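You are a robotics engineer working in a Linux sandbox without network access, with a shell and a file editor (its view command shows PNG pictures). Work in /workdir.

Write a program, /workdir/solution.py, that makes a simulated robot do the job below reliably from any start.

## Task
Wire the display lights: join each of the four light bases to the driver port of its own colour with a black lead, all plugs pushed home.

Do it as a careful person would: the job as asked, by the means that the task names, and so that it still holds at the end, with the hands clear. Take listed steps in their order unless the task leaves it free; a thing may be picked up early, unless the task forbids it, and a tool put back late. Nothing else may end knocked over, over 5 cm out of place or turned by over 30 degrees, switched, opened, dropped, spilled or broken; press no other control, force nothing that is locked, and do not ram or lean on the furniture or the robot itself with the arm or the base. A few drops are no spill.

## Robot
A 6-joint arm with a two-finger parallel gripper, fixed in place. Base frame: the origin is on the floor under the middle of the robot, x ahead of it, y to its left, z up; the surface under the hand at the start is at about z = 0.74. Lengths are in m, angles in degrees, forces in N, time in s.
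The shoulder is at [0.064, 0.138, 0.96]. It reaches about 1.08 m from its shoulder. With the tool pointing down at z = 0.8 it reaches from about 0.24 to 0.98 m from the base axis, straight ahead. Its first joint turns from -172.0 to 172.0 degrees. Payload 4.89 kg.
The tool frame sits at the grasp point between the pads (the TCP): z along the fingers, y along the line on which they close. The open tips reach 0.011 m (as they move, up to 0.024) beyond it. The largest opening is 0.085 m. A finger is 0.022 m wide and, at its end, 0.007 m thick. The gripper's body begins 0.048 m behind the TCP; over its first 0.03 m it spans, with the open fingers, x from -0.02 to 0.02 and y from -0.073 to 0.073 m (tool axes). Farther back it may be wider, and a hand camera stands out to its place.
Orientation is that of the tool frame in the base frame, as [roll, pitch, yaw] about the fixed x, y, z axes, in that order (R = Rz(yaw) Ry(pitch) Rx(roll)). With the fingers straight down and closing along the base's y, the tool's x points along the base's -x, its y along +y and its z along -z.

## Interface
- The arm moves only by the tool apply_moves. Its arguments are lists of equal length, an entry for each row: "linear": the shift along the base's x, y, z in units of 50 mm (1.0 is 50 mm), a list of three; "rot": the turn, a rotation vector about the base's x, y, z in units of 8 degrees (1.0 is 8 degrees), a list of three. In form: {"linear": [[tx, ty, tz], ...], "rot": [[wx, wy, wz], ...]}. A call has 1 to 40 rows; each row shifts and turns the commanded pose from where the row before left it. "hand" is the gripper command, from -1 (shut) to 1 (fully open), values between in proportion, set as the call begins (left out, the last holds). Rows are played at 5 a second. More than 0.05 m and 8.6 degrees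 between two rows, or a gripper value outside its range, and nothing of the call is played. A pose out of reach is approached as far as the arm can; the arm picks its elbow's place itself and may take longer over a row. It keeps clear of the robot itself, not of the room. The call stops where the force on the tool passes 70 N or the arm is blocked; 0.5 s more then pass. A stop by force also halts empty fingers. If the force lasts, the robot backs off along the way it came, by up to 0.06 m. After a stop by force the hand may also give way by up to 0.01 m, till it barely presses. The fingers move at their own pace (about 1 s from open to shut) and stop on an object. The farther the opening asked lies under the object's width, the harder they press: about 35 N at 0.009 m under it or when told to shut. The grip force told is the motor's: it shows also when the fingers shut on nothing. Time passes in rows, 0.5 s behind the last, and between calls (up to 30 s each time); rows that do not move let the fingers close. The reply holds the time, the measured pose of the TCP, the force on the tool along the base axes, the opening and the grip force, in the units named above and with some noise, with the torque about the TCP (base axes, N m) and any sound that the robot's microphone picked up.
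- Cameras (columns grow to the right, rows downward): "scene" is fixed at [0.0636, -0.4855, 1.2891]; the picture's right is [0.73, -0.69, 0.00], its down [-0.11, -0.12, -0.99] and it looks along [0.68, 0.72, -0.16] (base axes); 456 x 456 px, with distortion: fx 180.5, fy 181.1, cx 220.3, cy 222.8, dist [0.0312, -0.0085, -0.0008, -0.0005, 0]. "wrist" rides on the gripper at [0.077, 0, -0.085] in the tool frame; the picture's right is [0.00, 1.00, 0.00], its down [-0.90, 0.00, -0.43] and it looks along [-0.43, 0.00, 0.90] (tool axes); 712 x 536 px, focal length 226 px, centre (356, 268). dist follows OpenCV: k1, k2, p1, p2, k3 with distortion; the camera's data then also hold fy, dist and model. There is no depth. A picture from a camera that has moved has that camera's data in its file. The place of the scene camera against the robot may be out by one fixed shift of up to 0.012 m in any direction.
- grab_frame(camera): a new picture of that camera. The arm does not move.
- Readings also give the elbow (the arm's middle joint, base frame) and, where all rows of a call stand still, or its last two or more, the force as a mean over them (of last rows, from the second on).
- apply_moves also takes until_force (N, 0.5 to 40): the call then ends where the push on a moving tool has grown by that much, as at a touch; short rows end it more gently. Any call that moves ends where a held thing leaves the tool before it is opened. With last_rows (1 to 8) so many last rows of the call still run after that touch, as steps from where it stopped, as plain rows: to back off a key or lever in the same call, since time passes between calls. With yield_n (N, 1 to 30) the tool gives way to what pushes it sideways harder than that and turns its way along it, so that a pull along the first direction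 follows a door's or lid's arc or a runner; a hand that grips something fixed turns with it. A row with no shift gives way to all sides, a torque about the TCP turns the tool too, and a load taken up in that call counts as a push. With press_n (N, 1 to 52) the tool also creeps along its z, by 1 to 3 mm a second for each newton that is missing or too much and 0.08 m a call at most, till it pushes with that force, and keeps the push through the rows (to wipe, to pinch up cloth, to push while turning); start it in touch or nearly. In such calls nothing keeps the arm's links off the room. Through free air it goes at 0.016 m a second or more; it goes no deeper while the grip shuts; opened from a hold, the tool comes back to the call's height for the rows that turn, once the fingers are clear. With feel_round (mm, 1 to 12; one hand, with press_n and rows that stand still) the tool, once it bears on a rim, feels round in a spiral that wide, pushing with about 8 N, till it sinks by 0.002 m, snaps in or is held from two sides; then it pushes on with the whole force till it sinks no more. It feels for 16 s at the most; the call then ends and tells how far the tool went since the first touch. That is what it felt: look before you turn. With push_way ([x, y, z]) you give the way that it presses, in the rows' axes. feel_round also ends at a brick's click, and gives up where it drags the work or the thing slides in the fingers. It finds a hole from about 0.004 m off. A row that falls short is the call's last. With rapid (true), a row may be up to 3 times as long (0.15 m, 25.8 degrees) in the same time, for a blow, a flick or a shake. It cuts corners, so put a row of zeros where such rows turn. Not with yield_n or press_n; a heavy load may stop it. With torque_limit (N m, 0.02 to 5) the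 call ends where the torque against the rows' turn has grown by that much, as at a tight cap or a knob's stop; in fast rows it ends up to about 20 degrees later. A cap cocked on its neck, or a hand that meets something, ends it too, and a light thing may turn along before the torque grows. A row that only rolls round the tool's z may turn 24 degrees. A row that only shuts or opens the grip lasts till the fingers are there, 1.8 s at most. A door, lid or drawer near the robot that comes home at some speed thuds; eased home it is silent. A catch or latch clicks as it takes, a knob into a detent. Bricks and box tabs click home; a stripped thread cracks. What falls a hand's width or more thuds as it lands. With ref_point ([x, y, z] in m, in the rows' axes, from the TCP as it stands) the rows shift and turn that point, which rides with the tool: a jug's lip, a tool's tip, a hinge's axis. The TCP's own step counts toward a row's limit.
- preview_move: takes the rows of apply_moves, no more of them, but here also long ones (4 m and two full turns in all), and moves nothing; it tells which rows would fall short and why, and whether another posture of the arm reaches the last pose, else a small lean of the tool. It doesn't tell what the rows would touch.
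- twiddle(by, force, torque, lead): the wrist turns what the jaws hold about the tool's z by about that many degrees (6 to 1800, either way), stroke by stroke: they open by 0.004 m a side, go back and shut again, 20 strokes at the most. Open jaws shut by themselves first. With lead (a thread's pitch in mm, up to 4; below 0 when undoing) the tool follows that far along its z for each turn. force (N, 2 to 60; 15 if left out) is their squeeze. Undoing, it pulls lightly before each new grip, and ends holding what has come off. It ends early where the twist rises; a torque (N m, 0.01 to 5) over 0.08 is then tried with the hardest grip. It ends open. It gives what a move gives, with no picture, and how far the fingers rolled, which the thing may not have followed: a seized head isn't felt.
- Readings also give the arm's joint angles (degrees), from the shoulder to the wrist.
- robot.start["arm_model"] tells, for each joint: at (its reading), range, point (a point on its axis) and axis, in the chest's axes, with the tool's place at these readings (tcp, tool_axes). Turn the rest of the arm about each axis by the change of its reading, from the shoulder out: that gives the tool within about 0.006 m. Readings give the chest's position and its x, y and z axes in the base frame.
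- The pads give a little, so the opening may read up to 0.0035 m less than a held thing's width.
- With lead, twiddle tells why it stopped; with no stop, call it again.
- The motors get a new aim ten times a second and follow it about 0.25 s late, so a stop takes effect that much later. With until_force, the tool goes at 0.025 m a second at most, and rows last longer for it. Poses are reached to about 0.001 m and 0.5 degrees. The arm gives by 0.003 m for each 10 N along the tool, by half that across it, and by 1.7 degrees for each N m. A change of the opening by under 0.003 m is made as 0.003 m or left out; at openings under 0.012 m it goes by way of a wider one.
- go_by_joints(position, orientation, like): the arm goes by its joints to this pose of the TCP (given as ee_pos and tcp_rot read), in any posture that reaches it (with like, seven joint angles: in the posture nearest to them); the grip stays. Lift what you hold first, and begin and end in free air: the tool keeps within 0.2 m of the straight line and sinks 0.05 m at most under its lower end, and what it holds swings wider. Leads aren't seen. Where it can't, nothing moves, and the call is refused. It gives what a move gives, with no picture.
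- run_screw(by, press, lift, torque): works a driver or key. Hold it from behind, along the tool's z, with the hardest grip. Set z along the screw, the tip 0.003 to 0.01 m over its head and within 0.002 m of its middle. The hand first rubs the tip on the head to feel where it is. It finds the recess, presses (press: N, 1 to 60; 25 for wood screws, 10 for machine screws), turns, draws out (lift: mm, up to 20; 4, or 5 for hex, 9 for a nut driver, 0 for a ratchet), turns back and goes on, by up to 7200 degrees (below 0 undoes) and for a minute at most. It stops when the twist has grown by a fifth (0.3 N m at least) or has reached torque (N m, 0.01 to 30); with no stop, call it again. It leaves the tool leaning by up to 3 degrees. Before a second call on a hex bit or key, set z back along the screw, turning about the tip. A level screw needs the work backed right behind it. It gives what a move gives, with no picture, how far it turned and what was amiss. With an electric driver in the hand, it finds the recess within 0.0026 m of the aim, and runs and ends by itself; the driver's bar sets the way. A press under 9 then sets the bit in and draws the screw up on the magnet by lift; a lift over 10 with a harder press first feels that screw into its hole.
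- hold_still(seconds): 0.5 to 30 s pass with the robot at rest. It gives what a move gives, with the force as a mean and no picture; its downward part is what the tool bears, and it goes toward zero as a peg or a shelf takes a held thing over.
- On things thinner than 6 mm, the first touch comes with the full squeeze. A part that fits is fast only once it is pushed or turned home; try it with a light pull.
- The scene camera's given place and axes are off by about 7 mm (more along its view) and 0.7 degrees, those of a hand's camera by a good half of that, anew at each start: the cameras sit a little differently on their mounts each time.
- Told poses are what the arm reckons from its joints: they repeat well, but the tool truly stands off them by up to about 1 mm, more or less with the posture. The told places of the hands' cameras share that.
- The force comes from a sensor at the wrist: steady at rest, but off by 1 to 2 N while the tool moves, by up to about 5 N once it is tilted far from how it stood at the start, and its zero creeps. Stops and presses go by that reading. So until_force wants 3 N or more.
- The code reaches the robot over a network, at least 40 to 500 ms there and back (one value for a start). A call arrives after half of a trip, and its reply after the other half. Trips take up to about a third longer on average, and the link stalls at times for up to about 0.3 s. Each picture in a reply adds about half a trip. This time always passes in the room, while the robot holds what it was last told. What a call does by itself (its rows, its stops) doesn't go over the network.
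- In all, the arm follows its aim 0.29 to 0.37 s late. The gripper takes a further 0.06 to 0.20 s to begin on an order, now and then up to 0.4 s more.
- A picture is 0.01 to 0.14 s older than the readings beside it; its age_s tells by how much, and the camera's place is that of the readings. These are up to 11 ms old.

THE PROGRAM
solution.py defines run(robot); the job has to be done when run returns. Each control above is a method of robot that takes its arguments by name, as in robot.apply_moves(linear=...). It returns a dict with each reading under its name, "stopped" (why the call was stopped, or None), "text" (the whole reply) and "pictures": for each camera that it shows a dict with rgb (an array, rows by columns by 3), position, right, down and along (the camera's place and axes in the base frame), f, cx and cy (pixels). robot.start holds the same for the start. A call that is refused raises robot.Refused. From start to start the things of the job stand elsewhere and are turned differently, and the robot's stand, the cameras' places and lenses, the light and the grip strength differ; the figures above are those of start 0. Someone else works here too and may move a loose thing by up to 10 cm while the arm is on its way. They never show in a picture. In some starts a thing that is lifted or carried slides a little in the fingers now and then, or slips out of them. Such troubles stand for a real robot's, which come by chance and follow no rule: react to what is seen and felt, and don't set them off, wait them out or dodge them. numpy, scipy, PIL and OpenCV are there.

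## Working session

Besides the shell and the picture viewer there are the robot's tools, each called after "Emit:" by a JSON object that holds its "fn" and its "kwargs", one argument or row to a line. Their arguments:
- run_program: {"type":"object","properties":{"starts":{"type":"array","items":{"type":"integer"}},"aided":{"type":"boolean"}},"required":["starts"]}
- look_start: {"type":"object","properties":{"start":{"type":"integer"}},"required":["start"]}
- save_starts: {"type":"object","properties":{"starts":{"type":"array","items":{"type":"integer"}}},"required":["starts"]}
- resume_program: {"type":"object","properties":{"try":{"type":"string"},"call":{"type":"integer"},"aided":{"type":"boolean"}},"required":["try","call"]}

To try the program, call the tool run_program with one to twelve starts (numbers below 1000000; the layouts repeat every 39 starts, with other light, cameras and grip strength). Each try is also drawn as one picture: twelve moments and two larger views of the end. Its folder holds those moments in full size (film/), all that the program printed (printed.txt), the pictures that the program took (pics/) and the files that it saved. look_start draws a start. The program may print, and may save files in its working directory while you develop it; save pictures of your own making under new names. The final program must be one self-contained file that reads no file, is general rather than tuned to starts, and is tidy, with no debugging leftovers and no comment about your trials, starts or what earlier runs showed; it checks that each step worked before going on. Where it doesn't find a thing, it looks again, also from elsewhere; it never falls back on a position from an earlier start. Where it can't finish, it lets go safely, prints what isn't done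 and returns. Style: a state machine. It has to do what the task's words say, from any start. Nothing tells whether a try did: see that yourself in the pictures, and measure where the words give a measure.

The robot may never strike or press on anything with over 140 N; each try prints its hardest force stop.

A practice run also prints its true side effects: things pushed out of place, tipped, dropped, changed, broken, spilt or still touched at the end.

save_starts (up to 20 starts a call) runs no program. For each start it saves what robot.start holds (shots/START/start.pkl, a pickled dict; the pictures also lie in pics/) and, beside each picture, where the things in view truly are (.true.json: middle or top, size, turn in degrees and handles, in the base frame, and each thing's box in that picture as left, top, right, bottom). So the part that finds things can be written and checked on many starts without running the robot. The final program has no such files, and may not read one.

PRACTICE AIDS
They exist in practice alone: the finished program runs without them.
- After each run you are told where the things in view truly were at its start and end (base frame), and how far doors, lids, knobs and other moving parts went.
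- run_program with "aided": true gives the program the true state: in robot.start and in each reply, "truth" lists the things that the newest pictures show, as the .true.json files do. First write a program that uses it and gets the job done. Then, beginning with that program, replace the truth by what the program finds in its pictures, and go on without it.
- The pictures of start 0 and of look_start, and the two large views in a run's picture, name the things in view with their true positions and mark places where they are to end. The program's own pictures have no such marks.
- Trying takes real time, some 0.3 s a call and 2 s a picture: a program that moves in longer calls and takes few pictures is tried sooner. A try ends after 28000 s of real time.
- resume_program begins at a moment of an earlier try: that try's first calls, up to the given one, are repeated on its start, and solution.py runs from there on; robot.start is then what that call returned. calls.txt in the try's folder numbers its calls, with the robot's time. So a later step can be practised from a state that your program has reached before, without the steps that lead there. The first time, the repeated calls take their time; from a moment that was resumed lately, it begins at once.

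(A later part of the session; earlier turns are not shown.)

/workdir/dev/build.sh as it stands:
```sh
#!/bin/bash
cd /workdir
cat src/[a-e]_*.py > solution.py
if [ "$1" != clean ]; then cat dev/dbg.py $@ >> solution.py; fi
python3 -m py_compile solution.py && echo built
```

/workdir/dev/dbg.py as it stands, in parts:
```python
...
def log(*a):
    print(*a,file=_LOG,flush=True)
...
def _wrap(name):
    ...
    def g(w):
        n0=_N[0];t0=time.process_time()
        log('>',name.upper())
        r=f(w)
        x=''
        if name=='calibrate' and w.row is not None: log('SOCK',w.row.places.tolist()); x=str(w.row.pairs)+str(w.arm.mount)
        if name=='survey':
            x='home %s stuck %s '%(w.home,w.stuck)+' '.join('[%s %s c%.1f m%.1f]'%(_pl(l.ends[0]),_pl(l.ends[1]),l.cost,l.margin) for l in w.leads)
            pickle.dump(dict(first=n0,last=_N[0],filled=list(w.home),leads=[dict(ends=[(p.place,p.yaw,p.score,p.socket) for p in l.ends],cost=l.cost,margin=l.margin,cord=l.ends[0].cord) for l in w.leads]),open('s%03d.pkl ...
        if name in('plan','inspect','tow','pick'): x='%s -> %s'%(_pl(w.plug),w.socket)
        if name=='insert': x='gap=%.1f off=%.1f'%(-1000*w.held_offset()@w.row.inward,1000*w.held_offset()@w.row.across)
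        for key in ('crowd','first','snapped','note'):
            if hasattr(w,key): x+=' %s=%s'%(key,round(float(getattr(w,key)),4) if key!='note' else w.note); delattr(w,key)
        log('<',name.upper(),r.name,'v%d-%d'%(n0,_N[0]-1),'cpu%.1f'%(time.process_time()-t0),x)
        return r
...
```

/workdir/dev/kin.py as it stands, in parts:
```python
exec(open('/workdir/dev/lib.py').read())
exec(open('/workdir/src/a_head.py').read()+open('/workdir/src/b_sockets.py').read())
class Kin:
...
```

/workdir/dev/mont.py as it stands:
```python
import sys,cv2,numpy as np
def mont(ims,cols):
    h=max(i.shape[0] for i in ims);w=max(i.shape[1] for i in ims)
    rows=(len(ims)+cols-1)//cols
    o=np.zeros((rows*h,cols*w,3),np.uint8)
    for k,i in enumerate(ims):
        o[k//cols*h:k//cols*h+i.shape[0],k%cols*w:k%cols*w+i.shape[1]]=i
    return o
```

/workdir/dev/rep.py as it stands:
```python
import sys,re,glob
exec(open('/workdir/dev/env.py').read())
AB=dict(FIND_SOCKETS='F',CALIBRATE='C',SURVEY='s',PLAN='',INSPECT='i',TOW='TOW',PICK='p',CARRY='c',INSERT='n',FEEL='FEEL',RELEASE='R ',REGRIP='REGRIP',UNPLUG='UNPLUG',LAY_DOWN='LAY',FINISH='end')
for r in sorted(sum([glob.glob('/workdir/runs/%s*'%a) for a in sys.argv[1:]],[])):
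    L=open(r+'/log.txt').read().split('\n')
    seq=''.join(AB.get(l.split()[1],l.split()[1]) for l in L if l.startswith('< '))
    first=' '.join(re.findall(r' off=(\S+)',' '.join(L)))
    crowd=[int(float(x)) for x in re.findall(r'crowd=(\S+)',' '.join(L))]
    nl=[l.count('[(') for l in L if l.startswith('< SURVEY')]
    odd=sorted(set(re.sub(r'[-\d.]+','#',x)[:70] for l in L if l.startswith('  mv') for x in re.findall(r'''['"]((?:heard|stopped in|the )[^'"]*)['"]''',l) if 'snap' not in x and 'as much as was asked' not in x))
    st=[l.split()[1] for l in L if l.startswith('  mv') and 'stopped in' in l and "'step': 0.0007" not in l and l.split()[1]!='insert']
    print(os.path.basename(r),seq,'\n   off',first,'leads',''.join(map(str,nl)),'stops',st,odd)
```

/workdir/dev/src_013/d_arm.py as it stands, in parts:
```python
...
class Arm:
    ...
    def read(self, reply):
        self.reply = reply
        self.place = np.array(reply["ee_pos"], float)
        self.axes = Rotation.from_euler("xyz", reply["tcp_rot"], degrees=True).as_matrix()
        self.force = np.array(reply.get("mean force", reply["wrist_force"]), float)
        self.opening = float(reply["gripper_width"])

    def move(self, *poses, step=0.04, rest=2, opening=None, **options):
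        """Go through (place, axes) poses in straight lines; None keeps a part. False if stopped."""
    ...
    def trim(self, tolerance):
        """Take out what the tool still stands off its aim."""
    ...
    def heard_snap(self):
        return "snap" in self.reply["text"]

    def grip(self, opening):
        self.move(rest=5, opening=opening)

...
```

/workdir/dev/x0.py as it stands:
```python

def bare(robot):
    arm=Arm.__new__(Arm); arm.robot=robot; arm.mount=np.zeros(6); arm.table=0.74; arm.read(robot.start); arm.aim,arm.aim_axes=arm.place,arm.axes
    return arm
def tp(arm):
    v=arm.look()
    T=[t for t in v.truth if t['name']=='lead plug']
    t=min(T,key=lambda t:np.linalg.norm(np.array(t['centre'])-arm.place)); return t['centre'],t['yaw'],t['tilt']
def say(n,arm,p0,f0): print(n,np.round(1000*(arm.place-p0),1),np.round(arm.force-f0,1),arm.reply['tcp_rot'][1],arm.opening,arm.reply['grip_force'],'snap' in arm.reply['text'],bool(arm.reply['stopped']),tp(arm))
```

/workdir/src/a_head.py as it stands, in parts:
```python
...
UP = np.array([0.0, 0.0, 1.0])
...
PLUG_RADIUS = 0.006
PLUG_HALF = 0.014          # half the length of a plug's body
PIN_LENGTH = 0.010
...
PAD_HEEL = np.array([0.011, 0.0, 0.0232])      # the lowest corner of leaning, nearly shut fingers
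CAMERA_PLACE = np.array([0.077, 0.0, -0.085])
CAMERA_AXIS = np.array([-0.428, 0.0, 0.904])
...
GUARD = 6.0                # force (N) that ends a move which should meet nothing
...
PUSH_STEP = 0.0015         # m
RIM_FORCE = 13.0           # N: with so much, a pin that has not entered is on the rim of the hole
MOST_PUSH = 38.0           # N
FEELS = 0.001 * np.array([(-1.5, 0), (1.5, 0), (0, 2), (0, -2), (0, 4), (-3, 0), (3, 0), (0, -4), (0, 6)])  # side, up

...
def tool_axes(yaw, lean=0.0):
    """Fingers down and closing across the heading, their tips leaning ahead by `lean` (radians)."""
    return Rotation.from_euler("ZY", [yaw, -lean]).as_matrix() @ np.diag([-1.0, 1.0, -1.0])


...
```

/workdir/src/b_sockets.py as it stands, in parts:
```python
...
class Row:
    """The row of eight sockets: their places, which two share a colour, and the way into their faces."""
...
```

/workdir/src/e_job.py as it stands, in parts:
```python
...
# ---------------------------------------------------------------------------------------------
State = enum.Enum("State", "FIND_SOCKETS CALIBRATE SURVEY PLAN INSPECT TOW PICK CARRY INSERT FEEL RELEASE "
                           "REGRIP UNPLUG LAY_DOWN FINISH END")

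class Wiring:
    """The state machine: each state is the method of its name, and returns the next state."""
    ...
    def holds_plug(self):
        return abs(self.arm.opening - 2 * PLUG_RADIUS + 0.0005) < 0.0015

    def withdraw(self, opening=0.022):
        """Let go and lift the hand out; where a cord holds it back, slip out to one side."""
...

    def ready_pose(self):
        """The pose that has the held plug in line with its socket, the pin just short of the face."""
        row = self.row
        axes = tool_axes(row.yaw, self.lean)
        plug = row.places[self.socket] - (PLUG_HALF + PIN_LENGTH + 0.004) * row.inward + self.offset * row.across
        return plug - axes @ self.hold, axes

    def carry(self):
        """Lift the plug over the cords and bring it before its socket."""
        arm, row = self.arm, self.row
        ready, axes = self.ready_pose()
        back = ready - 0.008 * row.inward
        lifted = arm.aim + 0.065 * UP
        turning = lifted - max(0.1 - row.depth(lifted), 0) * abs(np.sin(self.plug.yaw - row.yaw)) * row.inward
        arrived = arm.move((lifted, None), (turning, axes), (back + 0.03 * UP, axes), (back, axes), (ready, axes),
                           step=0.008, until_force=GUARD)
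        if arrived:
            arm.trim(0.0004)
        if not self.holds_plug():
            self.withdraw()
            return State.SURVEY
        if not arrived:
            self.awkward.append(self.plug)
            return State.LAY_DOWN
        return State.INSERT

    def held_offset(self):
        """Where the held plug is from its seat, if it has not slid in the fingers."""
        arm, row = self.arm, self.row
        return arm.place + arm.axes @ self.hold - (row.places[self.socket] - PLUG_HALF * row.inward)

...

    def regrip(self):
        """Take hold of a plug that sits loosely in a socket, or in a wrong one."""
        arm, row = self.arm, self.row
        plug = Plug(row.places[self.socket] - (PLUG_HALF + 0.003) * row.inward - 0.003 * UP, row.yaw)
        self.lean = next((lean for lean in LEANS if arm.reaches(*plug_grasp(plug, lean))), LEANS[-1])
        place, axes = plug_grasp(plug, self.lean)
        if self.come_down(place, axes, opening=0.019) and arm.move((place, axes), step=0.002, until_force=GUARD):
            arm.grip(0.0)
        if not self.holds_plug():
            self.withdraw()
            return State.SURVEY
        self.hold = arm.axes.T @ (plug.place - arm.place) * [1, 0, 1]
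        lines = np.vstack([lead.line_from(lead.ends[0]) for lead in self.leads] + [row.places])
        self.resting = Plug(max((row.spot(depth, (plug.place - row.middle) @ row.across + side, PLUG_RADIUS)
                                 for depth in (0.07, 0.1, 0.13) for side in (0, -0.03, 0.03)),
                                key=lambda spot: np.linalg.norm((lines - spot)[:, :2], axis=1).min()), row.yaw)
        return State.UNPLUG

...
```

```bash
cd /workdir && for r in 010_start27 011_start7 012_start7; do echo == $r; cat runs/$r/printed.txt; done; python3 - <<'E'
import re,glob,numpy as np
for r in sorted(glob.glob('runs/014*')):
    L=open(r+'/log.txt').read().split('\n'); out=[];F=[]
    for l in L:
        if l.startswith('  mv insert'):
            F.append(-float(re.search(r'F \[\s*(\S+)',l).group(1))); g=re.search(r' w \S+ (\S+)',l).group(1)
        if l.startswith('< INSERT'):
            out.append('%.0f/%s'%(max(F),re.search(r'gap=(\S+)',l).group(1))); F=[]
    print(r,g,' '.join(out))
E
```

```text
== 010_start27
[0.7308 0.2129 0.8005] ([0.742, 0.212, 0.778], -91.0, 90)
1 [3.  0.3 0.2] [ 0.4 -0.1  0.4] 20.3 False 
2 [ 4.3  0.4 -0.1] [ 0.4 -0.1  0.4] 20.3 False 
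3 [ 5.2 -0.3  0. ] [-0.3  0.2  0.7] 20.3 False ([0.747, 0.212, 0.778], -90.0, 90)
4 [ 5.9  0.3 -0.2] [-2.3  0.5  0.7] 20.2 False 
5 [ 6.   0.4 -0.1] [-4.4 -0.4  1.6] 20.1 False 
6 [6.2 0.5 0. ] [-8.5 -1.1  2.3] 19.9 False ([0.747, 0.213, 0.779], -91.0, 90)
7 [6.3 0.5 0.1] [-10.3  -0.    2.9] 19.7 False 
8 [9.1 0.5 0.5] [-6.5  1.   2.9] 20.1 False 
9 [9.8 0.7 0.5] [-9.2 -0.   3.8] 20.0 False ([0.751, 0.213, 0.779], -90.0, 92)
10 [10.3  0.7  0.6] [-10.3  -0.3   2.7] 19.8 False 
11 [11.5  0.8  0.6] [-10.4   1.    2.1] 19.8 False 
12 [12.7  0.4  0.5] [-10.4   1.3   2.3] 19.8 False ([0.754, 0.213, 0.779], -90.0, 92)
13 [13.6  0.5  0.6] [-10.    1.7   2.4] 19.8 True 
== 011_start7
[0.7838 0.2627 0.8005] ([0.792, 0.263, 0.778], -90.0, 90)
1 [ 2.9 -0.6 -0.3] [-0.   0.2 -0.1] 20.0 False 
2 [ 3.7  0.  -0.1] [ 0.1 -0.1  0.1] 20.0 False 
3 [ 5.  -0.4 -0.3] [-1.2 -0.4  0.1] 20.0 False ([0.797, 0.263, 0.778], -90.0, 90)
4 [ 5.6  0.  -0.1] [-2.8  0.3  0.2] 19.9 False 
5 [5.8 0.1 0.1] [-7.4 -1.4  1. ] 19.6 False 
6 [ 7.7 -0.1 -0.1] [-5.8 -1.   0.4] 19.7 False ([0.799, 0.263, 0.779], -90.0, 92)
7 [ 8.2 -0.2  0. ] [-8.  -0.1  0.5] 19.6 False 
8 [8.8 0.  0.2] [-10.   -1.2   1.3] 19.5 False 
9 [9.1 0.  0.2] [-11.2  -1.4   1.2] 19.5 False ([0.8, 0.263, 0.779], -90.0, 92)
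10 [ 9.7 -0.1  0. ] [-13.6  -1.    1.1] 19.3 False 
11 [10.4  0.  -0.3] [-15.   -1.6  -0.3] 19.1 False 
12 [10.9 -0.2 -0.4] [-18.   -1.3   0.4] 18.9 False ([0.802, 0.263, 0.779], -90.0, 94)
13 [11.7  0.  -0.4] [-17.   -1.    0.1] 19.0 False 
14 [13.4  0.2 -0.3] [-17.4  -2.1   0.1] 18.9 True 
== 012_start7
start [-0.1 -0.1  0.3] [ 0.2  0.1 -0.2] 20.0 0.0115 25.4 False False ([0.792, 0.263, 0.78], -90.0, 90)
push10 [8.7 0.2 0. ] [ 0.2 -0.1 -0.2] 19.6 0.0115 25.8 False True ([0.8, 0.263, 0.78], -91.0, 90)
rest [ 8.4  0.  -0.3] [-0.7 -0.7 -0.8] 20.3 0.0115 25.7 False False ([0.8, 0.263, 0.78], -90.0, 91)
side [ 8.4  0.3 -0.3] [-0.6 -4.6 -0.5] 20.3 0.0115 25.7 False True ([0.8, 0.263, 0.78], -91.0, 91)
open [ 8.5  0.  -0.2] [ 0.1 -0.1  0.2] 20.0 0.0185 0.0 False False ([0.8, 0.263, 0.78], -90.0, 90)
back [-19.6   0.    0.1] [ 0.4 -0.   0.3] 20.0 0.0185 0.0 False False ([0.8, 0.263, 0.78], -90.0, 90)
narrow [-19.6   0.    0.2] [ 0.5 -0.1  0.3] 20.0 0.0088 0.1 False False ([0.8, 0.263, 0.78], -90.0, 90)
push [0.9 0.6 0. ] [-2.4 -0.5  0.9] 19.9 0.0092 0.9 False False ([0.801, 0.263, 0.777], -91.0, 98)
relieve [0.5 1.1 0.2] [ 0.4 -1.3  0.4] 20.1 0.0088 0.4 False False ([0.801, 0.264, 0.777], -92.0, 98)
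open [0.5 1.  0. ] [-0.1 -0.5  0.2] 20.1 0.0181 0.1 False False ([0.801, 0.264, 0.777], -92.0, 98)
regrip [14.1  0.6  0.3] [-0.2 -0.2  0. ] 20.1 0.0111 25.6 False False ([0.801, 0.263, 0.777], -91.0, 98)
pull5 [14.1  0.5  0.6] [ 0.4 -0.7  0.8] 20.1 0.0111 25.4 False True ([0.801, 0.263, 0.777], -91.0, 97)
pull10 [-11.    0.3   0. ] [ 0.8  0.1 -0.1] 20.1 0.0111 26.1 False False ([0.776, 0.263, 0.777], -91.0, 96)
pull20 [-11.    0.3   0. ] [ 0.7 -0.1 -0. ] 20.1 0.0111 25.6 False False ([0.776, 0.263, 0.777], -91.0, 96)
pull35 [-11.    0.3   0. ] [ 0.7 -0.1 -0. ] 20.1 0.0111 25.6 False False ([0.776, 0.263, 0.777], -91.0, 96)
runs/014_start10 32.4 12/0.3 24/0.2 18/1.1 19/0.7 14/0.7 17/1.0 14/1.3 12/-0.2
runs/014_start12 43.7 20/-0.1 18/1.1 22/-0.2 18/1.1 11/0.4 14/0.4 12/1.1 11/0.2
runs/014_start13 32.9 14/1.5 18/0.9 14/-1.3 20/-5.9 19/-0.4 18/0.1 15/0.6 33/-5.3 35/-5.3 33/-5.6 35/-5.0 35/-4.8 36/-4.7 36/-5.0 33/-5.5 31/-5.3
runs/014_start2 29.1 10/0.4 10/0.9 27/-6.4 20/0.7 11/0.7 9/1.9 20/0.4 13/-0.0
runs/014_start4 44.4 15/0.8 12/1.7 14/1.1 14/7.9 18/1.1 10/-0.1 9/0.1 10/1.7 10/0.1
runs/014_start5 43.0 11/1.5 20/1.2 19/1.6 19/-0.2 13/1.6 22/0.4 16/-0.5 29/-1.2
runs/014_start6 32.1 19/-0.6 15/1.2 14/0.6 14/-0.6 20/-2.6 11/0.2 11/1.5 11/0.3
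runs/014_start8 25.7 16/0.8 24/-3.6 21/-4.8 10/1.5 19/-0.3 11/0.6 14/0.8 18/-0.0
```

```bash
cd /workdir && grep "mv insert" runs/014_start13/log.txt | grep "0.0098 0.8015" | cut -c1-70 | head -14; head -5 runs/014_start13/calls.txt; awk '$0 ~ / (8[5-9][0-9]|9[0-1][0-9])\.[0-9]/' runs/014_start13/calls.txt | head -60 | cut -c1-100; cat dev/lib.py | head -40
```

```text
  mv insert t 793.7 goal [0.7858 0.0098 0.8015] {'step': 0.001} pos [0
  mv insert t 795.2 goal [0.7873 0.0098 0.8015] {'step': 0.001} pos [0
  mv insert t 796.7 goal [0.7888 0.0098 0.8015] {'step': 0.001} pos [0
  mv insert t 798.3 goal [0.7903 0.0098 0.8015] {'step': 0.001} pos [0
  mv insert t 799.9 goal [0.7918 0.0098 0.8015] {'step': 0.001} pos [0
  mv insert t 801.4 goal [0.7933 0.0098 0.8015] {'step': 0.001} pos [0
  mv insert t 802.9 goal [0.7948 0.0098 0.8015] {'step': 0.001} pos [0
  mv insert t 804.5 goal [0.7963 0.0098 0.8015] {'step': 0.001} pos [0
  mv insert t 806.0 goal [0.7978 0.0098 0.8015] {'step': 0.001} pos [0
  mv insert t 807.5 goal [0.7993 0.0098 0.8015] {'step': 0.001} pos [0
  mv insert t 809.1 goal [0.8008 0.0098 0.8015] {'step': 0.001} pos [0
  mv insert t 810.7 goal [0.8023 0.0098 0.8015] {'step': 0.001} pos [0
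  mv insert t 812.2 goal [0.8038 0.0098 0.8015] {'step': 0.001} pos [0
  mv insert t 813.8 goal [0.8053 0.0098 0.8015] {'step': 0.001} pos [0
1 3.1 s apply_moves
2 3.2 s grab_frame
3 5.8 s apply_moves
4 6.0 s grab_frame
5 8.5 s apply_moves
436 852.2 s apply_moves
437 852.3 s grab_frame
438 854.5 s apply_moves
439 854.7 s grab_frame
440 857.3 s apply_moves
441 857.5 s grab_frame
442 860.2 s apply_moves
443 860.3 s grab_frame
444 863.0 s apply_moves
445 863.1 s grab_frame
446 865.7 s apply_moves
447 865.8 s grab_frame
448 867.9 s apply_moves
449 868.0 s grab_frame
450 879.2 s apply_moves
451 879.3 s grab_frame
452 881.3 s apply_moves
453 881.5 s grab_frame
454 883.5 s apply_moves
455 883.7 s grab_frame
456 886.5 s apply_moves
457 886.6 s grab_frame
458 888.7 s apply_moves
459 893.1 s apply_moves
460 894.7 s apply_moves
461 896.9 s apply_moves
462 898.2 s apply_moves
463 900.4 s apply_moves
464 912.6 s apply_moves
465 915.0 s apply_moves
466 916.4 s apply_moves
467 918.5 s apply_moves
import sys,glob,os,pickle,json
sys.path.insert(0,'/workdir/dev')
from mont import *
import numpy as np
np.set_printoptions(precision=4,suppress=True,linewidth=200)
def rundir(r):
    return sorted(glob.glob('/workdir/runs/%03d_*'%r))[0] if isinstance(r,int) else r
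def rec(r,n):
    d=pickle.load(open(rundir(r)+'/v%03d.pkl'%n,'rb'))
    d['pic']['rgb']=cv2.imdecode(d['pic']['rgb'],1)
    return d
def bgr(r,n): return rec(r,n)['pic']['rgb'][...,::-1].copy()
def label(im,t):
    im=np.ascontiguousarray(im); cv2.putText(im,str(t),(4,18),0,0.6,(0,0,255),2); return im
```

```bash
cd /workdir && grep -n " 810.7 \| 812.2 \| 813.8 \| 792\.[0-9] " runs/014_start13/calls.txt; cat > dev/x2.py <<'E'
def run(robot):
    arm=bare(robot); f0=np.array([0.45,-0.95,0.92]); X=np.array([1.,0,0])
    sock=np.array([0.8195,0.0096,0.7804]); p0=arm.place
    lean=np.radians(LEAN); R=tool_axes(0,lean)
    def s(n): print(n,np.round(arm.place,4),np.round(arm.force-f0,1),arm.reply['tcp_rot'][1],arm.opening,arm.reply['grip_force'],'snap' in arm.reply['text'],arm.reply['stopped'])
    s('start'); print(tp(arm))
    arm.move((arm.place-0.001*X,tool_axes(0,np.radians(20)))); s('ease')
    arm.grip(0.019); s('open'); print(tp(arm))
    toe=np.array([-0.011,0,0.0232])
    edge=sock-0.038*X           # where the front edge of the pads crosses the plug's axis
    place=edge-R@(toe-[0,0,0.012])
    arm.move((place,R),step=0.004,until_force=6); s('back'); print(tp(arm))
    arm.grip(0.0); s('shut'); print(tp(arm))
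    for i in range(16):
        arm.move((arm.aim+0.0015*X,R),step=0.001); s('push%d'%i)
        if i%3==2: print(tp(arm))
        if arm.heard_snap() or -(arm.force-f0)[0]>50: break
    print(tp(arm))
    arm.move((arm.place-0.001*X,R)); s('ease')
    arm.grip(0.022); arm.move((arm.aim+0.06*UP,None),step=0.01,until_force=6); s('up'); print(tp(arm))
LEAN=20
E
dev/build.sh dev/x0.py dev/x2.py
```

```text
421:421 810.7 s apply_moves
422:422 812.2 s apply_moves
423:423 813.8 s apply_moves
built
```

Emit:
{"fn": "resume_program", "kwargs": {
  "try": "014_start13",
  "call": 423,
  "aided": true
}}

```text
start 13: the program ran to its end; ended at 857 s after 34 calls; force stops 0; side effects: none; picture: runs/015_start13/film.png
truly, at the start (base frame, m): black lead middle [0.587, 0.488, 0.743]; lead plug middle [0.704, 0.535, 0.746], turned -98.0 degrees; lead plug middle [0.687, 0.412, 0.746], turned -98.0 degrees; black lead middle [0.604, 0.421, 0.742]; lead plug middle [0.726, 0.451, 0.746], turned -106.0 degrees; lead plug middle [0.692, 0.332, 0.746], turned -106.0 degrees; black lead middle [0.643, 0.257, 0.744]; lead plug middle [0.724, 0.37, 0.746], turned -78.0 degrees; lead plug middle [0.749, 0.248, 0.746], turned -78.0 degrees; black lead middle [0.517, 0.158, 0.743]; lead plug middle [0.62, 0.229, 0.746], turned -85.0 degrees; lead plug middle [0.631, 0.106, 0.746], turned -85.0 degrees
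truly, at the end (base frame, m): black lead middle [0.71, 0.476, 0.759]; lead plug middle [0.805, 0.59, 0.78], turned -90.0 degrees; lead plug middle [0.806, 0.363, 0.779], turned -91.0 degrees; black lead middle [0.704, 0.377, 0.758]; lead plug middle [0.805, 0.47, 0.779], turned -90.0 degrees; lead plug middle [0.804, 0.279, 0.779], turned -90.0 degrees; black lead middle [0.708, 0.205, 0.758]; lead plug middle [0.804, 0.321, 0.78], turned -90.0 degrees; lead plug middle [0.804, 0.13, 0.78], turned -91.0 degrees; black lead middle [0.707, 0.126, 0.757]; lead plug middle [0.805, 0.237, 0.779], turned -90.0 degrees; lead plug middle [0.802, 0.01, 0.777], turned -89.0 degrees
start [0.7973 0.0094 0.8   ] [-20.9  -1.3   1.2] 19.2 0.0112 32.6 False None
([0.802, 0.01, 0.778], -90.0, 96)
ease [0.7971 0.0094 0.7998] [-17.6  -1.6  -0.8] 19.9 0.0112 33.3 False None
open [0.7971 0.0094 0.7999] [ 0.1 -0.1  0.2] 19.9 0.0192 0.2 False None
([0.802, 0.01, 0.778], -89.0, 96)
back [0.7739 0.01   0.7888] [0.7 0.1 0.4] 21.0 0.0192 0.0 False None
([0.802, 0.01, 0.778], -89.0, 96)
shut [0.7738 0.0101 0.7888] [0.7 0.4 0.4] 21.0 0.0112 33.1 False None
([0.802, 0.01, 0.778], -90.0, 96)
push0 [0.7738 0.0099 0.7888] [-3.5  1.8  0.9] 20.9 0.0112 33.3 False None
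push1 [0.7739 0.01   0.7888] [-9.9  0.6  1.7] 20.7 0.0112 32.8 False None
push2 [0.7739 0.01   0.7887] [-13.   -0.3   1.9] 20.6 0.0112 32.5 False None
([0.802, 0.01, 0.778], -90.0, 96)
push3 [0.7741 0.01   0.7884] [-16.5   1.    2.1] 20.5 0.0112 33.3 False None
push4 [0.7741 0.0099 0.7879] [-18.8   0.4   2.4] 20.3 0.0112 33.2 False None
push5 [0.7756 0.0098 0.7877] [-20.2  -0.5   1.7] 20.2 0.0112 33.5 False None
([0.802, 0.01, 0.777], -90.0, 98)
push6 [0.7764 0.0099 0.7875] [-21.2  -0.5   2. ] 20.2 0.0112 32.9 False None
push7 [0.7779 0.0098 0.7872] [-21.2   0.9   1.5] 20.2 0.0112 33.2 False None
push8 [0.78   0.0098 0.7871] [-20.4  -0.5   1.5] 20.2 0.0112 33.1 False None
([0.802, 0.01, 0.777], -89.0, 99)
push9 [0.7815 0.0098 0.787 ] [-20.4  -0.6   1.6] 20.2 0.0112 32.6 False None
push10 [0.7826 0.0097 0.7869] [-20.5  -0.6   0.5] 20.1 0.0112 32.8 False None
push11 [0.7839 0.0098 0.7868] [-20.4  -1.5   0.4] 20.1 0.0112 32.9 False None
([0.802, 0.01, 0.777], -89.0, 99)
push12 [0.7856 0.0098 0.7867] [-19.9  -0.7   0.4] 20.2 0.0112 32.3 False None
push13 [0.7861 0.0098 0.787 ] [-21.5  -0.7   0.5] 20.1 0.0112 32.9 False None
push14 [0.7876 0.0097 0.7868] [-22.2  -0.9   0.3] 20.1 0.0112 32.4 False None
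([0.802, 0.01, 0.777], -89.0, 99)
push15 [0.7887 0.0097 0.787 ] [-22.9  -0.9   0.4] 20.1 0.0112 33.3 False None
([0.802, 0.01, 0.777], -89.0, 99)
ease [0.7887 0.0096 0.7869] [-13.   -0.6   0.6] 20.4 0.0112 32.5 False None
up [0.7925 0.0098 0.8483] [0.3 0.3 0.1] 20.8 0.0219 0.1 False None
([0.802, 0.01, 0.777], -89.0, 98)
```

```bash
cd /workdir && sed -i 's/^    s(.start.); print(tp(arm))/    arm.aim=np.array([0.8053,0.0098,0.8015]); arm.aim_axes=tool_axes(-0.002,np.radians(20)); s("start"); print(tp(arm))/' dev/x2.py && dev/build.sh dev/x0.py dev/x2.py
```

```text
built
```

Emit:
{"fn": "resume_program", "kwargs": {
  "try": "014_start13",
  "call": 423,
  "aided": true
}}

```text
start 13: the program ran to its end; ended at 857 s after 34 calls; force stops 0; side effects: none; picture: runs/016_start13/film.png
truly, at the start (base frame, m): black lead middle [0.587, 0.488, 0.743]; lead plug middle [0.704, 0.535, 0.746], turned -98.0 degrees; lead plug middle [0.687, 0.412, 0.746], turned -98.0 degrees; black lead middle [0.604, 0.421, 0.742]; lead plug middle [0.726, 0.451, 0.746], turned -106.0 degrees; lead plug middle [0.692, 0.332, 0.746], turned -106.0 degrees; black lead middle [0.643, 0.257, 0.744]; lead plug middle [0.724, 0.37, 0.746], turned -78.0 degrees; lead plug middle [0.749, 0.248, 0.746], turned -78.0 degrees; black lead middle [0.517, 0.158, 0.743]; lead plug middle [0.62, 0.229, 0.746], turned -85.0 degrees; lead plug middle [0.631, 0.106, 0.746], turned -85.0 degrees
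truly, at the end (base frame, m): black lead middle [0.71, 0.476, 0.759]; lead plug middle [0.805, 0.59, 0.78], turned -90.0 degrees; lead plug middle [0.806, 0.363, 0.779], turned -91.0 degrees; black lead middle [0.704, 0.377, 0.758]; lead plug middle [0.805, 0.47, 0.779], turned -90.0 degrees; lead plug middle [0.804, 0.279, 0.779], turned -90.0 degrees; black lead middle [0.708, 0.205, 0.758]; lead plug middle [0.804, 0.321, 0.78], turned -90.0 degrees; lead plug middle [0.804, 0.13, 0.78], turned -91.0 degrees; black lead middle [0.707, 0.125, 0.757]; lead plug middle [0.805, 0.237, 0.779], turned -89.0 degrees; lead plug middle [0.801, 0.009, 0.777], turned -88.0 degrees
start [0.7973 0.0094 0.8   ] [-20.9  -1.3   1.2] 19.2 0.0112 32.6 False None
([0.802, 0.01, 0.778], -90.0, 96)
ease [0.7966 0.0093 0.7995] [ 4.2  0.6 -0.6] 20.6 0.0112 33.2 False None
open [0.7966 0.0093 0.7995] [0.2 0.  0.5] 20.7 0.0192 0.0 False None
([0.802, 0.01, 0.778], -89.0, 97)
back [0.7659 0.0089 0.7872] [ 0.5 -0.   0.3] 20.2 0.0192 0.0 False None
([0.802, 0.01, 0.778], -89.0, 97)
shut [0.766  0.0089 0.7871] [ 0.7 -0.   0.4] 20.2 0.0065 31.5 False None
([0.802, 0.009, 0.778], -88.0, 97)
push0 [0.766  0.0089 0.7871] [-2.7 -0.5  0.8] 20.1 0.0065 30.9 False None
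push1 [0.766  0.009  0.7871] [-8.9 -0.4  1.6] 19.9 0.0065 31.7 False None
push2 [0.7661 0.009  0.7868] [-12.8  -0.6   1.7] 19.7 0.0065 31.5 False None
([0.802, 0.009, 0.777], -88.0, 97)
push3 [0.7663 0.0092 0.7864] [-15.4  -1.    1.2] 19.6 0.0065 31.4 False None
push4 [0.7664 0.0092 0.7862] [-19.3   0.    0.8] 19.4 0.0065 31.0 False None
push5 [0.7665 0.0094 0.7857] [-22.4  -0.6   0.9] 19.2 0.0065 31.1 False None
([0.802, 0.01, 0.777], -88.0, 99)
push6 [0.7673 0.0092 0.785 ] [-28.1   0.    0.7] 18.9 0.0065 31.3 False None
push7 [0.7683 0.0093 0.7848] [-28.4   0.1   0.6] 18.9 0.0068 31.7 False None
push8 [0.7692 0.0094 0.7844] [-28.7  -0.8   0.4] 18.9 0.0068 31.5 False None
([0.802, 0.01, 0.776], -88.0, 101)
push9 [0.7705 0.0093 0.7845] [-28.9  -0.9   0.2] 18.9 0.0071 32.6 False None
push10 [0.7719 0.0094 0.7845] [-29.5  -0.7   0.3] 18.8 0.0077 32.5 False None
push11 [0.7724 0.0094 0.7845] [-31.8  -0.9   0.2] 18.7 0.0077 33.2 False None
([0.802, 0.01, 0.776], -88.0, 101)
push12 [0.7726 0.0093 0.7846] [-34.9  -1.6   0.2] 18.6 0.0077 33.0 False None
push13 [0.7728 0.0093 0.7846] [-38.7  -0.2   0.2] 18.4 0.0077 33.0 False None
push14 [0.773  0.0093 0.7845] [-42.4  -0.8   0.2] 18.2 0.0077 32.4 False None
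([0.802, 0.01, 0.776], -88.0, 101)
push15 [0.7732 0.0093 0.7845] [-49.9  -0.1   3.3] 18.0 0.0077 32.7 False None
([0.802, 0.01, 0.776], -88.0, 101)
ease [0.7714 0.009  0.7854] [5.5 0.9 0.4] 20.5 0.0077 33.1 False None
up [0.769  0.0086 0.8447] [0.2 0.4 0.1] 20.5 0.0219 0.0 False None
([0.801, 0.009, 0.777], -88.0, 98)
```

```bash
cd /workdir && grep -B8 "mv insert t 793.7" runs/014_start13/log.txt | cut -c1-230; sed -n 405,411p runs/014_start13/calls.txt; cat > dev/x2.py <<'E'
def run(robot):
    arm=bare(robot); f0=np.array([0.45,-0.95,0.92]); X=np.array([1.,0,0])
    R=tool_axes(-0.002,np.radians(20))
    def s(n): print(n,np.round(arm.place,4),np.round(arm.force-f0,1),arm.reply['tcp_rot'][1],arm.reply['ft_torque'][1],arm.opening,'snap' in arm.reply['text'],arm.reply['stopped'],tp(arm))
    arm.aim=np.array([0.7858,0.0098,0.8015]); arm.aim_axes=R; s("start")
    hold=R.T@(np.array([0.7955,0.0098,0.7804])-arm.aim)
    line=np.array([0,0.0098,0.7804+DZ])
    for i in range(18):
        off=(arm.place+arm.axes@hold-line)*[0,1,1]
        turn=Rotation.from_matrix(R@arm.axes.T)
        axes=turn.as_matrix()@arm.aim_axes
        arm.move((arm.aim+0.0015*X-off+arm.aim_axes@hold-axes@hold,axes),step=0.001); s('push%d'%i)
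        if arm.heard_snap() or -(arm.force-f0)[0]>35: break
DZ=0
E
dev/build.sh dev/x0.py dev/x2.py
```

```text
< PICK CARRY v102-101 cpu0.0 (0.6386 0.0959 0.7464 y-41 p0 s0.00 kNone) -> 0
> CARRY
  mv carry t 787.3 goal [0.7818 0.0098 0.8015] {'step': 0.008, 'until_force': 6.0} pos [0.7821 0.0099 0.7996] [180.0, 19.9, 179.6] F [ 0.72 -0.73  0.81] T [0.05, 0.16, 0.01] w 0.0116 32.8 []
  mv trim t 788.6 goal [0.7818 0.0098 0.8015] {} pos [0.7821 0.01   0.8019] [180.0, 19.9, -179.9] F [ 0.65 -0.92  0.67] T [0.08, 0.17, 0.02] w 0.0116 33.0 []
  mv trim t 790.0 goal [0.7818 0.0098 0.8015] {} pos [0.7821 0.01   0.8019] [180.0, 19.9, -179.9] F [ 0.7  -0.88  0.71] T [0.14, 0.14, 0.05] w 0.0116 32.7 []
  mv trim t 791.5 goal [0.7818 0.0098 0.8015] {} pos [0.7813 0.0097 0.8012] [179.8, 20.4, 179.5] F [ 0.71 -0.72  1.05] T [0.08, 0.17, 0.03] w 0.0112 33.3 []
< CARRY INSERT v102-101 cpu0.0 
> INSERT
  mv insert t 793.7 goal [0.7858 0.0098 0.8015] {'step': 0.001} pos [0.7853 0.0097 0.801 ] [179.8, 20.4, 179.5] F [ 0.45 -0.95  0.92] T [0.13, 0.12, 0.05] w 0.0112 33.3 []
405 785.5 s apply_moves
406 787.3 s apply_moves
407 788.6 s apply_moves
408 790.0 s apply_moves
409 791.5 s apply_moves
410 793.7 s apply_moves
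411 795.2 s apply_moves
built
```

Emit:
{"fn": "resume_program", "kwargs": {
  "try": "014_start13",
  "call": 410,
  "aided": true
}}

```text
start 13: the program ran to its end; ended at 815 s after 25 calls; force stops 0; side effects: ld lead d b is still touched; picture: runs/017_start13/film.png
truly, at the start (base frame, m): black lead middle [0.587, 0.488, 0.743]; lead plug middle [0.704, 0.535, 0.746], turned -98.0 degrees; lead plug middle [0.687, 0.412, 0.746], turned -98.0 degrees; black lead middle [0.604, 0.421, 0.742]; lead plug middle [0.726, 0.451, 0.746], turned -106.0 degrees; lead plug middle [0.692, 0.332, 0.746], turned -106.0 degrees; black lead middle [0.643, 0.257, 0.744]; lead plug middle [0.724, 0.37, 0.746], turned -78.0 degrees; lead plug middle [0.749, 0.248, 0.746], turned -78.0 degrees; black lead middle [0.517, 0.158, 0.743]; lead plug middle [0.62, 0.229, 0.746], turned -85.0 degrees; lead plug middle [0.631, 0.106, 0.746], turned -85.0 degrees
truly, at the end (base frame, m): black lead middle [0.71, 0.476, 0.759]; lead plug middle [0.805, 0.59, 0.78], turned -90.0 degrees; lead plug middle [0.806, 0.363, 0.779], turned -91.0 degrees; black lead middle [0.704, 0.377, 0.758]; lead plug middle [0.805, 0.47, 0.779], turned -90.0 degrees; lead plug middle [0.804, 0.279, 0.779], turned -90.0 degrees; black lead middle [0.708, 0.205, 0.758]; lead plug middle [0.804, 0.321, 0.78], turned -90.0 degrees; lead plug middle [0.804, 0.13, 0.78], turned -91.0 degrees; black lead middle [0.708, 0.125, 0.76]; lead plug middle [0.805, 0.237, 0.779], turned -90.0 degrees; lead plug middle [0.804, 0.01, 0.78], turned -91.0 degrees
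start [0.7854 0.0097 0.8009] [0. 0. 0.] 20.4 0.12 0.0112 False None ([0.794, 0.01, 0.779], -91.0, 90)
push0 [0.7864 0.01   0.8018] [-0.1  0.1 -0.1] 19.9 0.12 0.0112 False None ([0.795, 0.01, 0.78], -91.0, 90)
push1 [0.7878 0.0093 0.802 ] [-0.5  0.7 -0.2] 19.9 0.17 0.0112 False None ([0.797, 0.01, 0.78], -90.0, 90)
push2 [0.7887 0.01   0.8014] [-3.  -0.5  0.2] 19.7 0.22 0.0112 False None ([0.797, 0.01, 0.779], -90.0, 90)
push3 [0.7894 0.0103 0.8014] [-6.8  0.6  0.5] 20.0 0.29 0.0112 False None ([0.798, 0.01, 0.779], -90.0, 90)
push4 [0.79   0.0098 0.8017] [-10.1   0.4   1.4] 20.0 0.32 0.0112 False None ([0.799, 0.01, 0.78], -91.0, 90)
push5 [0.7912 0.0096 0.8017] [-10.5   0.9   1.7] 20.0 0.35 0.0112 False None ([0.8, 0.01, 0.78], -91.0, 90)
push6 [0.7917 0.0096 0.8013] [-12.7  -0.9   2.2] 19.9 0.31 0.0112 False None ([0.8, 0.01, 0.779], -90.0, 91)
push7 [0.7922 0.0096 0.8011] [-15.4  -1.5   2.5] 19.7 0.39 0.0112 False None ([0.801, 0.01, 0.779], -90.0, 91)
push8 [0.7928 0.0095 0.8004] [-18.4  -1.8   1.4] 19.6 0.48 0.0112 False None ([0.801, 0.01, 0.779], -90.0, 93)
push9 [0.7932 0.0094 0.8004] [-20.8  -2.3   0. ] 19.8 0.52 0.0112 False None ([0.801, 0.01, 0.779], -90.0, 93)
push10 [0.7947 0.0097 0.8011] [-21.1  -2.1  -0.6] 20.0 0.59 0.0112 False None ([0.802, 0.01, 0.779], -90.0, 92)
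push11 [0.7982 0.01   0.8019] [-15.3  -2.8  -1.2] 20.2 0.49 0.0116 True None ([0.804, 0.01, 0.78], -91.0, 90)
```

```bash
cd /workdir && sed -i 's/^DZ=0/DZ=0.001/' dev/x2.py && dev/build.sh dev/x0.py dev/x2.py
```

```text
built
```

Emit:
{"fn": "resume_program", "kwargs": {
  "try": "014_start13",
  "call": 410,
  "aided": true
}}

```text
start 13: the program ran to its end; ended at 826 s after 37 calls; force stops 0; side effects: ld lead d b is still touched; picture: runs/018_start13/film.png
truly, at the start (base frame, m): black lead middle [0.587, 0.488, 0.743]; lead plug middle [0.704, 0.535, 0.746], turned -98.0 degrees; lead plug middle [0.687, 0.412, 0.746], turned -98.0 degrees; black lead middle [0.604, 0.421, 0.742]; lead plug middle [0.726, 0.451, 0.746], turned -106.0 degrees; lead plug middle [0.692, 0.332, 0.746], turned -106.0 degrees; black lead middle [0.643, 0.257, 0.744]; lead plug middle [0.724, 0.37, 0.746], turned -78.0 degrees; lead plug middle [0.749, 0.248, 0.746], turned -78.0 degrees; black lead middle [0.517, 0.158, 0.743]; lead plug middle [0.62, 0.229, 0.746], turned -85.0 degrees; lead plug middle [0.631, 0.106, 0.746], turned -85.0 degrees
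truly, at the end (base frame, m): black lead middle [0.71, 0.476, 0.759]; lead plug middle [0.805, 0.59, 0.78], turned -90.0 degrees; lead plug middle [0.806, 0.363, 0.779], turned -91.0 degrees; black lead middle [0.704, 0.377, 0.758]; lead plug middle [0.805, 0.47, 0.779], turned -90.0 degrees; lead plug middle [0.804, 0.279, 0.779], turned -90.0 degrees; black lead middle [0.708, 0.205, 0.758]; lead plug middle [0.804, 0.321, 0.78], turned -90.0 degrees; lead plug middle [0.804, 0.13, 0.78], turned -91.0 degrees; black lead middle [0.707, 0.126, 0.761]; lead plug middle [0.805, 0.237, 0.779], turned -90.0 degrees; lead plug middle [0.802, 0.01, 0.781], turned -91.0 degrees
start [0.7854 0.0097 0.8009] [0. 0. 0.] 20.4 0.12 0.0112 False None ([0.794, 0.01, 0.779], -91.0, 90)
push0 [0.7865 0.0099 0.8028] [0.  0.2 0.1] 19.9 0.15 0.0112 False None ([0.795, 0.01, 0.781], -91.0, 90)
push1 [0.7882 0.0092 0.8029] [-1.5 -0.   0.1] 19.8 0.23 0.0112 False None ([0.797, 0.01, 0.781], -90.0, 90)
push2 [0.7892 0.0102 0.8025] [-4.1 -0.4  0.4] 20.0 0.25 0.0112 False None ([0.798, 0.01, 0.781], -90.0, 90)
push3 [0.7897 0.0099 0.8024] [-6.5  0.7  0.2] 20.0 0.32 0.0112 False None ([0.798, 0.01, 0.781], -90.0, 90)
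push4 [0.7903 0.0099 0.8022] [-8.3 -0.2  0.5] 19.7 0.27 0.0112 False None ([0.799, 0.01, 0.78], -90.0, 90)
push5 [0.7912 0.0098 0.8019] [-11.   -0.6   1. ] 20.0 0.37 0.0112 False None ([0.8, 0.01, 0.78], -91.0, 90)
push6 [0.7915 0.0098 0.8021] [-12.7  -1.    0. ] 19.7 0.41 0.0112 False None ([0.8, 0.01, 0.78], -91.0, 90)
push7 [0.7919 0.0098 0.8021] [-15.3  -1.6   0.4] 19.8 0.49 0.0112 False None ([0.801, 0.01, 0.78], -91.0, 90)
push8 [0.7924 0.0095 0.8023] [-17.6  -1.1  -0.8] 19.6 0.54 0.0112 False None ([0.801, 0.01, 0.78], -90.0, 89)
push9 [0.7933 0.01   0.8026] [-19.9  -2.6  -0.1] 19.9 0.61 0.0116 False None ([0.801, 0.01, 0.781], -91.0, 88)
push10 [0.7944 0.0095 0.8024] [-20.7  -1.3   0.9] 19.9 0.58 0.0112 False None ([0.802, 0.01, 0.781], -91.0, 89)
push11 [0.796  0.0097 0.8024] [-20.5  -1.9   0.7] 20.3 0.61 0.0112 False None ([0.802, 0.01, 0.78], -91.0, 89)
push12 [0.7981 0.0099 0.8031] [-20.7  -3.4   0.9] 20.0 0.59 0.0116 False None ([0.802, 0.01, 0.781], -91.0, 87)
push13 [0.7993 0.0098 0.8026] [-20.5  -3.2   2.2] 20.3 0.59 0.0116 False None ([0.802, 0.01, 0.781], -91.0, 88)
push14 [0.801  0.0098 0.803 ] [-19.8  -3.4   1.3] 19.8 0.47 0.0116 False None ([0.802, 0.01, 0.781], -91.0, 88)
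push15 [0.801  0.0098 0.8029] [-25.8  -4.3   4.1] 20.0 0.6 0.0116 False None ([0.802, 0.01, 0.781], -91.0, 88)
push16 [0.8011 0.0098 0.803 ] [-29.5  -2.3   4.8] 19.6 0.63 0.0116 False None ([0.802, 0.01, 0.781], -91.0, 88)
push17 [0.8009 0.0099 0.8028] [-33.   -3.2   6.8] 20.2 0.72 0.0116 False None ([0.802, 0.01, 0.781], -91.0, 88)
```

```bash
cd /workdir && python3 - <<'E'
def sub(f,a,b):
    s=open(f).read()
    assert s.count(a)==1,(f,a,s.count(a))
    open(f,'w').write(s.replace(a,b))
A,C,D,E='src/a_head.py','src/c_leads.py','src/d_arm.py','src/e_job.py'
sub(A,"MOST_PUSH = 38.0           # N\n","MOST_PUSH = 50.0           # N\nSIDE_GIVE = 0.0001         # m for each N with which the hole draws the pin to one side\n")
sub(A,"CAMERA_PLACE =","PAD_EDGE = np.array([-0.011, 0.0, 0.013])      # on their front edge, a little above the tips\nCAMERA_PLACE =")
s=open(E).read()
i=s.index("    def ready_pose(self)"); j=s.index("    def carry(self)")
s=s[:i]+'''    def seat(self):
        """Where the middle of the plug is expected to be once it is home."""
        row = self.row
        side, rise = FEELS[self.feels]
        return row.places[self.socket] - PLUG_HALF * row.inward + (self.offset + side) * row.across + rise * UP

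    def ready_pose(self):
        """The pose that has the held plug in line with its socket, the pin just short of the face."""
        axes = tool_axes(self.row.yaw, self.lean)
        return self.seat() - (PIN_LENGTH + 0.003) * self.row.inward - axes @ self.hold, axes

'''+s[j:]
i=s.index("    def held_offset(self)"); j=s.index("    def regrip(self)")
s=s[:i]+'''    def held_place(self):
        """Where the middle of the held plug is, if it has not slid in the fingers."""
        return self.arm.place + self.arm.axes @ self.hold

    def pushes(self):
        """Push along the socket's axis a little at a time, and tell each time the force and the way left to go.

        The wrist sinks and tips under the load, which would wedge the pin: each step makes up for that."""
        arm, row = self.arm, self.row
        free, level = arm.force, tool_axes(row.yaw, self.lean)
        for _ in range(30):
            shift = (PUSH_STEP * row.inward + (self.seat() - self.held_place()) * UP
                     + SIDE_GIVE * ((arm.force - free) @ row.across) * row.across)
            axes = level @ arm.axes.T @ arm.aim_axes
            if not arm.move((arm.aim + shift + (arm.aim_axes - axes) @ self.hold, axes), step=0.001):
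                return
            yield (free - arm.force) @ row.inward, (self.seat() - self.held_place()) @ row.inward

    def insert(self):
        """Push the plug in until it snaps home, meets the rim, or slides in the fingers."""
        arm, row = self.arm, self.row
        self.tried.add(self.socket)
        for push, gap in self.pushes():
            if arm.heard_snap():
                felt = self.offset + (self.held_place() - self.seat()) @ row.across + FEELS[self.feels][0]
                self.offset += 0.6 * (np.clip(felt, -0.002, 0.002) - self.offset)
                return State.RELEASE
            if push > RIM_FORCE and gap > 0.75 * PIN_LENGTH:
                return State.FEEL
            if push > MOST_PUSH or gap < -0.002:
                break
        self.ease_off()
        return State.SHOVE

    def feel(self):
        """The pin is on the rim of the hole: draw back, and aim a little beside the last place."""
        arm, row = self.arm, self.row
        ready, axes = self.ready_pose()
        self.ease_off()
        arm.move((arm.aim + (ready - arm.aim) @ row.inward * row.inward, axes), step=0.002)
        if self.feels + 1 == len(FEELS) or not self.holds_plug():
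            return State.UNPLUG
        self.feels += 1
        arm.move(self.ready_pose(), step=0.002)
        arm.trim(0.0004)
        return State.INSERT

    def shove(self):
        """A plug too tight for the fingers' friction: hold it by the boot, and push on the shoulder of its body."""
        arm, row = self.arm, self.row
        self.feels = 0
        arm.grip(0.019)
        axes = tool_axes(row.yaw, self.lean)
        self.hold = PAD_EDGE + axes.T @ row.inward * (PLUG_HALF + PLUG_RADIUS * np.tan(self.lean))
        if arm.move((self.seat() - 0.008 * row.inward - axes @ self.hold, axes), step=0.004, until_force=GUARD):
            arm.trim(0.0006)
            arm.grip(0.0)
            for push, gap in self.pushes():
                if arm.heard_snap() or push > MOST_PUSH or gap < -0.004:
                    break
        return State.RELEASE

    def ease_off(self):
        """Take the load off the plug."""
        arm, row = self.arm, self.row
        arm.move((arm.place - 0.0005 * row.inward, tool_axes(row.yaw, self.lean)))

    def release(self):
        """Leave the plug in its socket; the next look will show whether it is home."""
        self.ease_off()
        self.home.append(self.socket)
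        self.withdraw()
        return State.SURVEY

'''+s[j:]
open(E,'w').write(s)
sub(E,"INSERT FEEL RELEASE \"\n                           \"REGRIP","INSERT FEEL SHOVE \"\n                           \"RELEASE REGRIP")
sub(A,"FEELS = 0.001 * np.array([(-1.5, 0), (1.5, 0), (0, 2), (0, -2), (0, 4), (-3, 0), (3, 0), (0, -4), (0, 6)])  # side, up",
"FEELS = 0.001 * np.array([(0, 0), (-1.5, 0), (1.5, 0), (0, 2), (0, -2), (0, 4), (-3, 0), (3, 0), (0, -4), (0, 6)])\n                           # where to try the pin in turn: to the side and up")
sub(E,"""        axes = tool_axes(row.yaw, self.lean)
        arm.move((arm.place - 0.001 * row.inward, axes))
        came_out = arm.move((arm.aim - 0.028 * row.inward, axes), step=0.002, until_force=40)
""","""        came_out = arm.move((arm.aim - 0.028 * row.inward, None), step=0.002, until_force=40)
""")
sub('dev/dbg.py',"if name=='insert': x='gap=%.1f off=%.1f'%(-1000*w.held_offset()@w.row.inward,1000*w.held_offset()@w.row.across)","if name in('insert','shove'): x='gap=%.1f off=%.1f snap=%s'%(1000*(w.seat()-w.held_place())@w.row.inward,1000*(w.held_place()-w.row.places[w.socket])@w.row.across,w.arm.heard_snap())")
sub('dev/rep.py',"FEEL='FEEL'","FEEL='FEEL',SHOVE='SHOVE'")
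E
cat > dev/x2.py <<'E'
def wiring(robot,socks,k,lean=20):
    w=Wiring.__new__(Wiring); w.arm=bare(robot); w.row=Row(np.array(socks),np.eye(4)[[0,1,0,2,1,3,2,3]]); w.arm.table=w.row.table
    w.socket=k; w.lean=np.radians(lean); w.tried=set(); w.home=[]; w.feels=0; w.offset=0.0015
    return w
_p=Wiring.pushes
def _pp(w):
    for a,b in _p(w):
        arm=w.arm; print(round(a,1),round(b*1000,1),np.round(arm.place,4),np.round(arm.force,1),arm.reply['tcp_rot'],arm.opening,arm.heard_snap(),tp(arm)); yield a,b
Wiring.pushes=_pp
S13=[[0.819521295667497, 0.008034165122085072, 0.7804472273560785], [0.8198633920780529, 0.12768712830930248, 0.7804472273560785], [0.8200604493583666, 0.23457524381300981, 0.7804472273560785], [0.8201456961176247, 0.2765671400859442, 0.7804472273560785], [0.8202605773521713, 0.31869464460180097, 0.7804472273560785], [0.8203300890578179, 0.3606795160940819, 0.7804472273560785], [0.8205751397821477, 0.4675596573215927, 0.7804472273560785], [0.8207454705783018, 0.5876409454582415, 0.7804472273560785]]
def run(robot):
    w=wiring(robot,S13,0); arm=w.arm
    arm.aim=np.array([0.7858,0.0098,0.8015]); arm.aim_axes=R=tool_axes(w.row.yaw,w.lean)
    w.hold=R.T@(w.seat()-0.010*w.row.inward-arm.aim)*[1,0,1]
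    st=State.INSERT
    while st!=State.SURVEY:
        print(st); st=getattr(w,st.name.lower())()
    print(tp(arm))
E
dev/build.sh dev/x0.py dev/x2.py
```

```text
built
```

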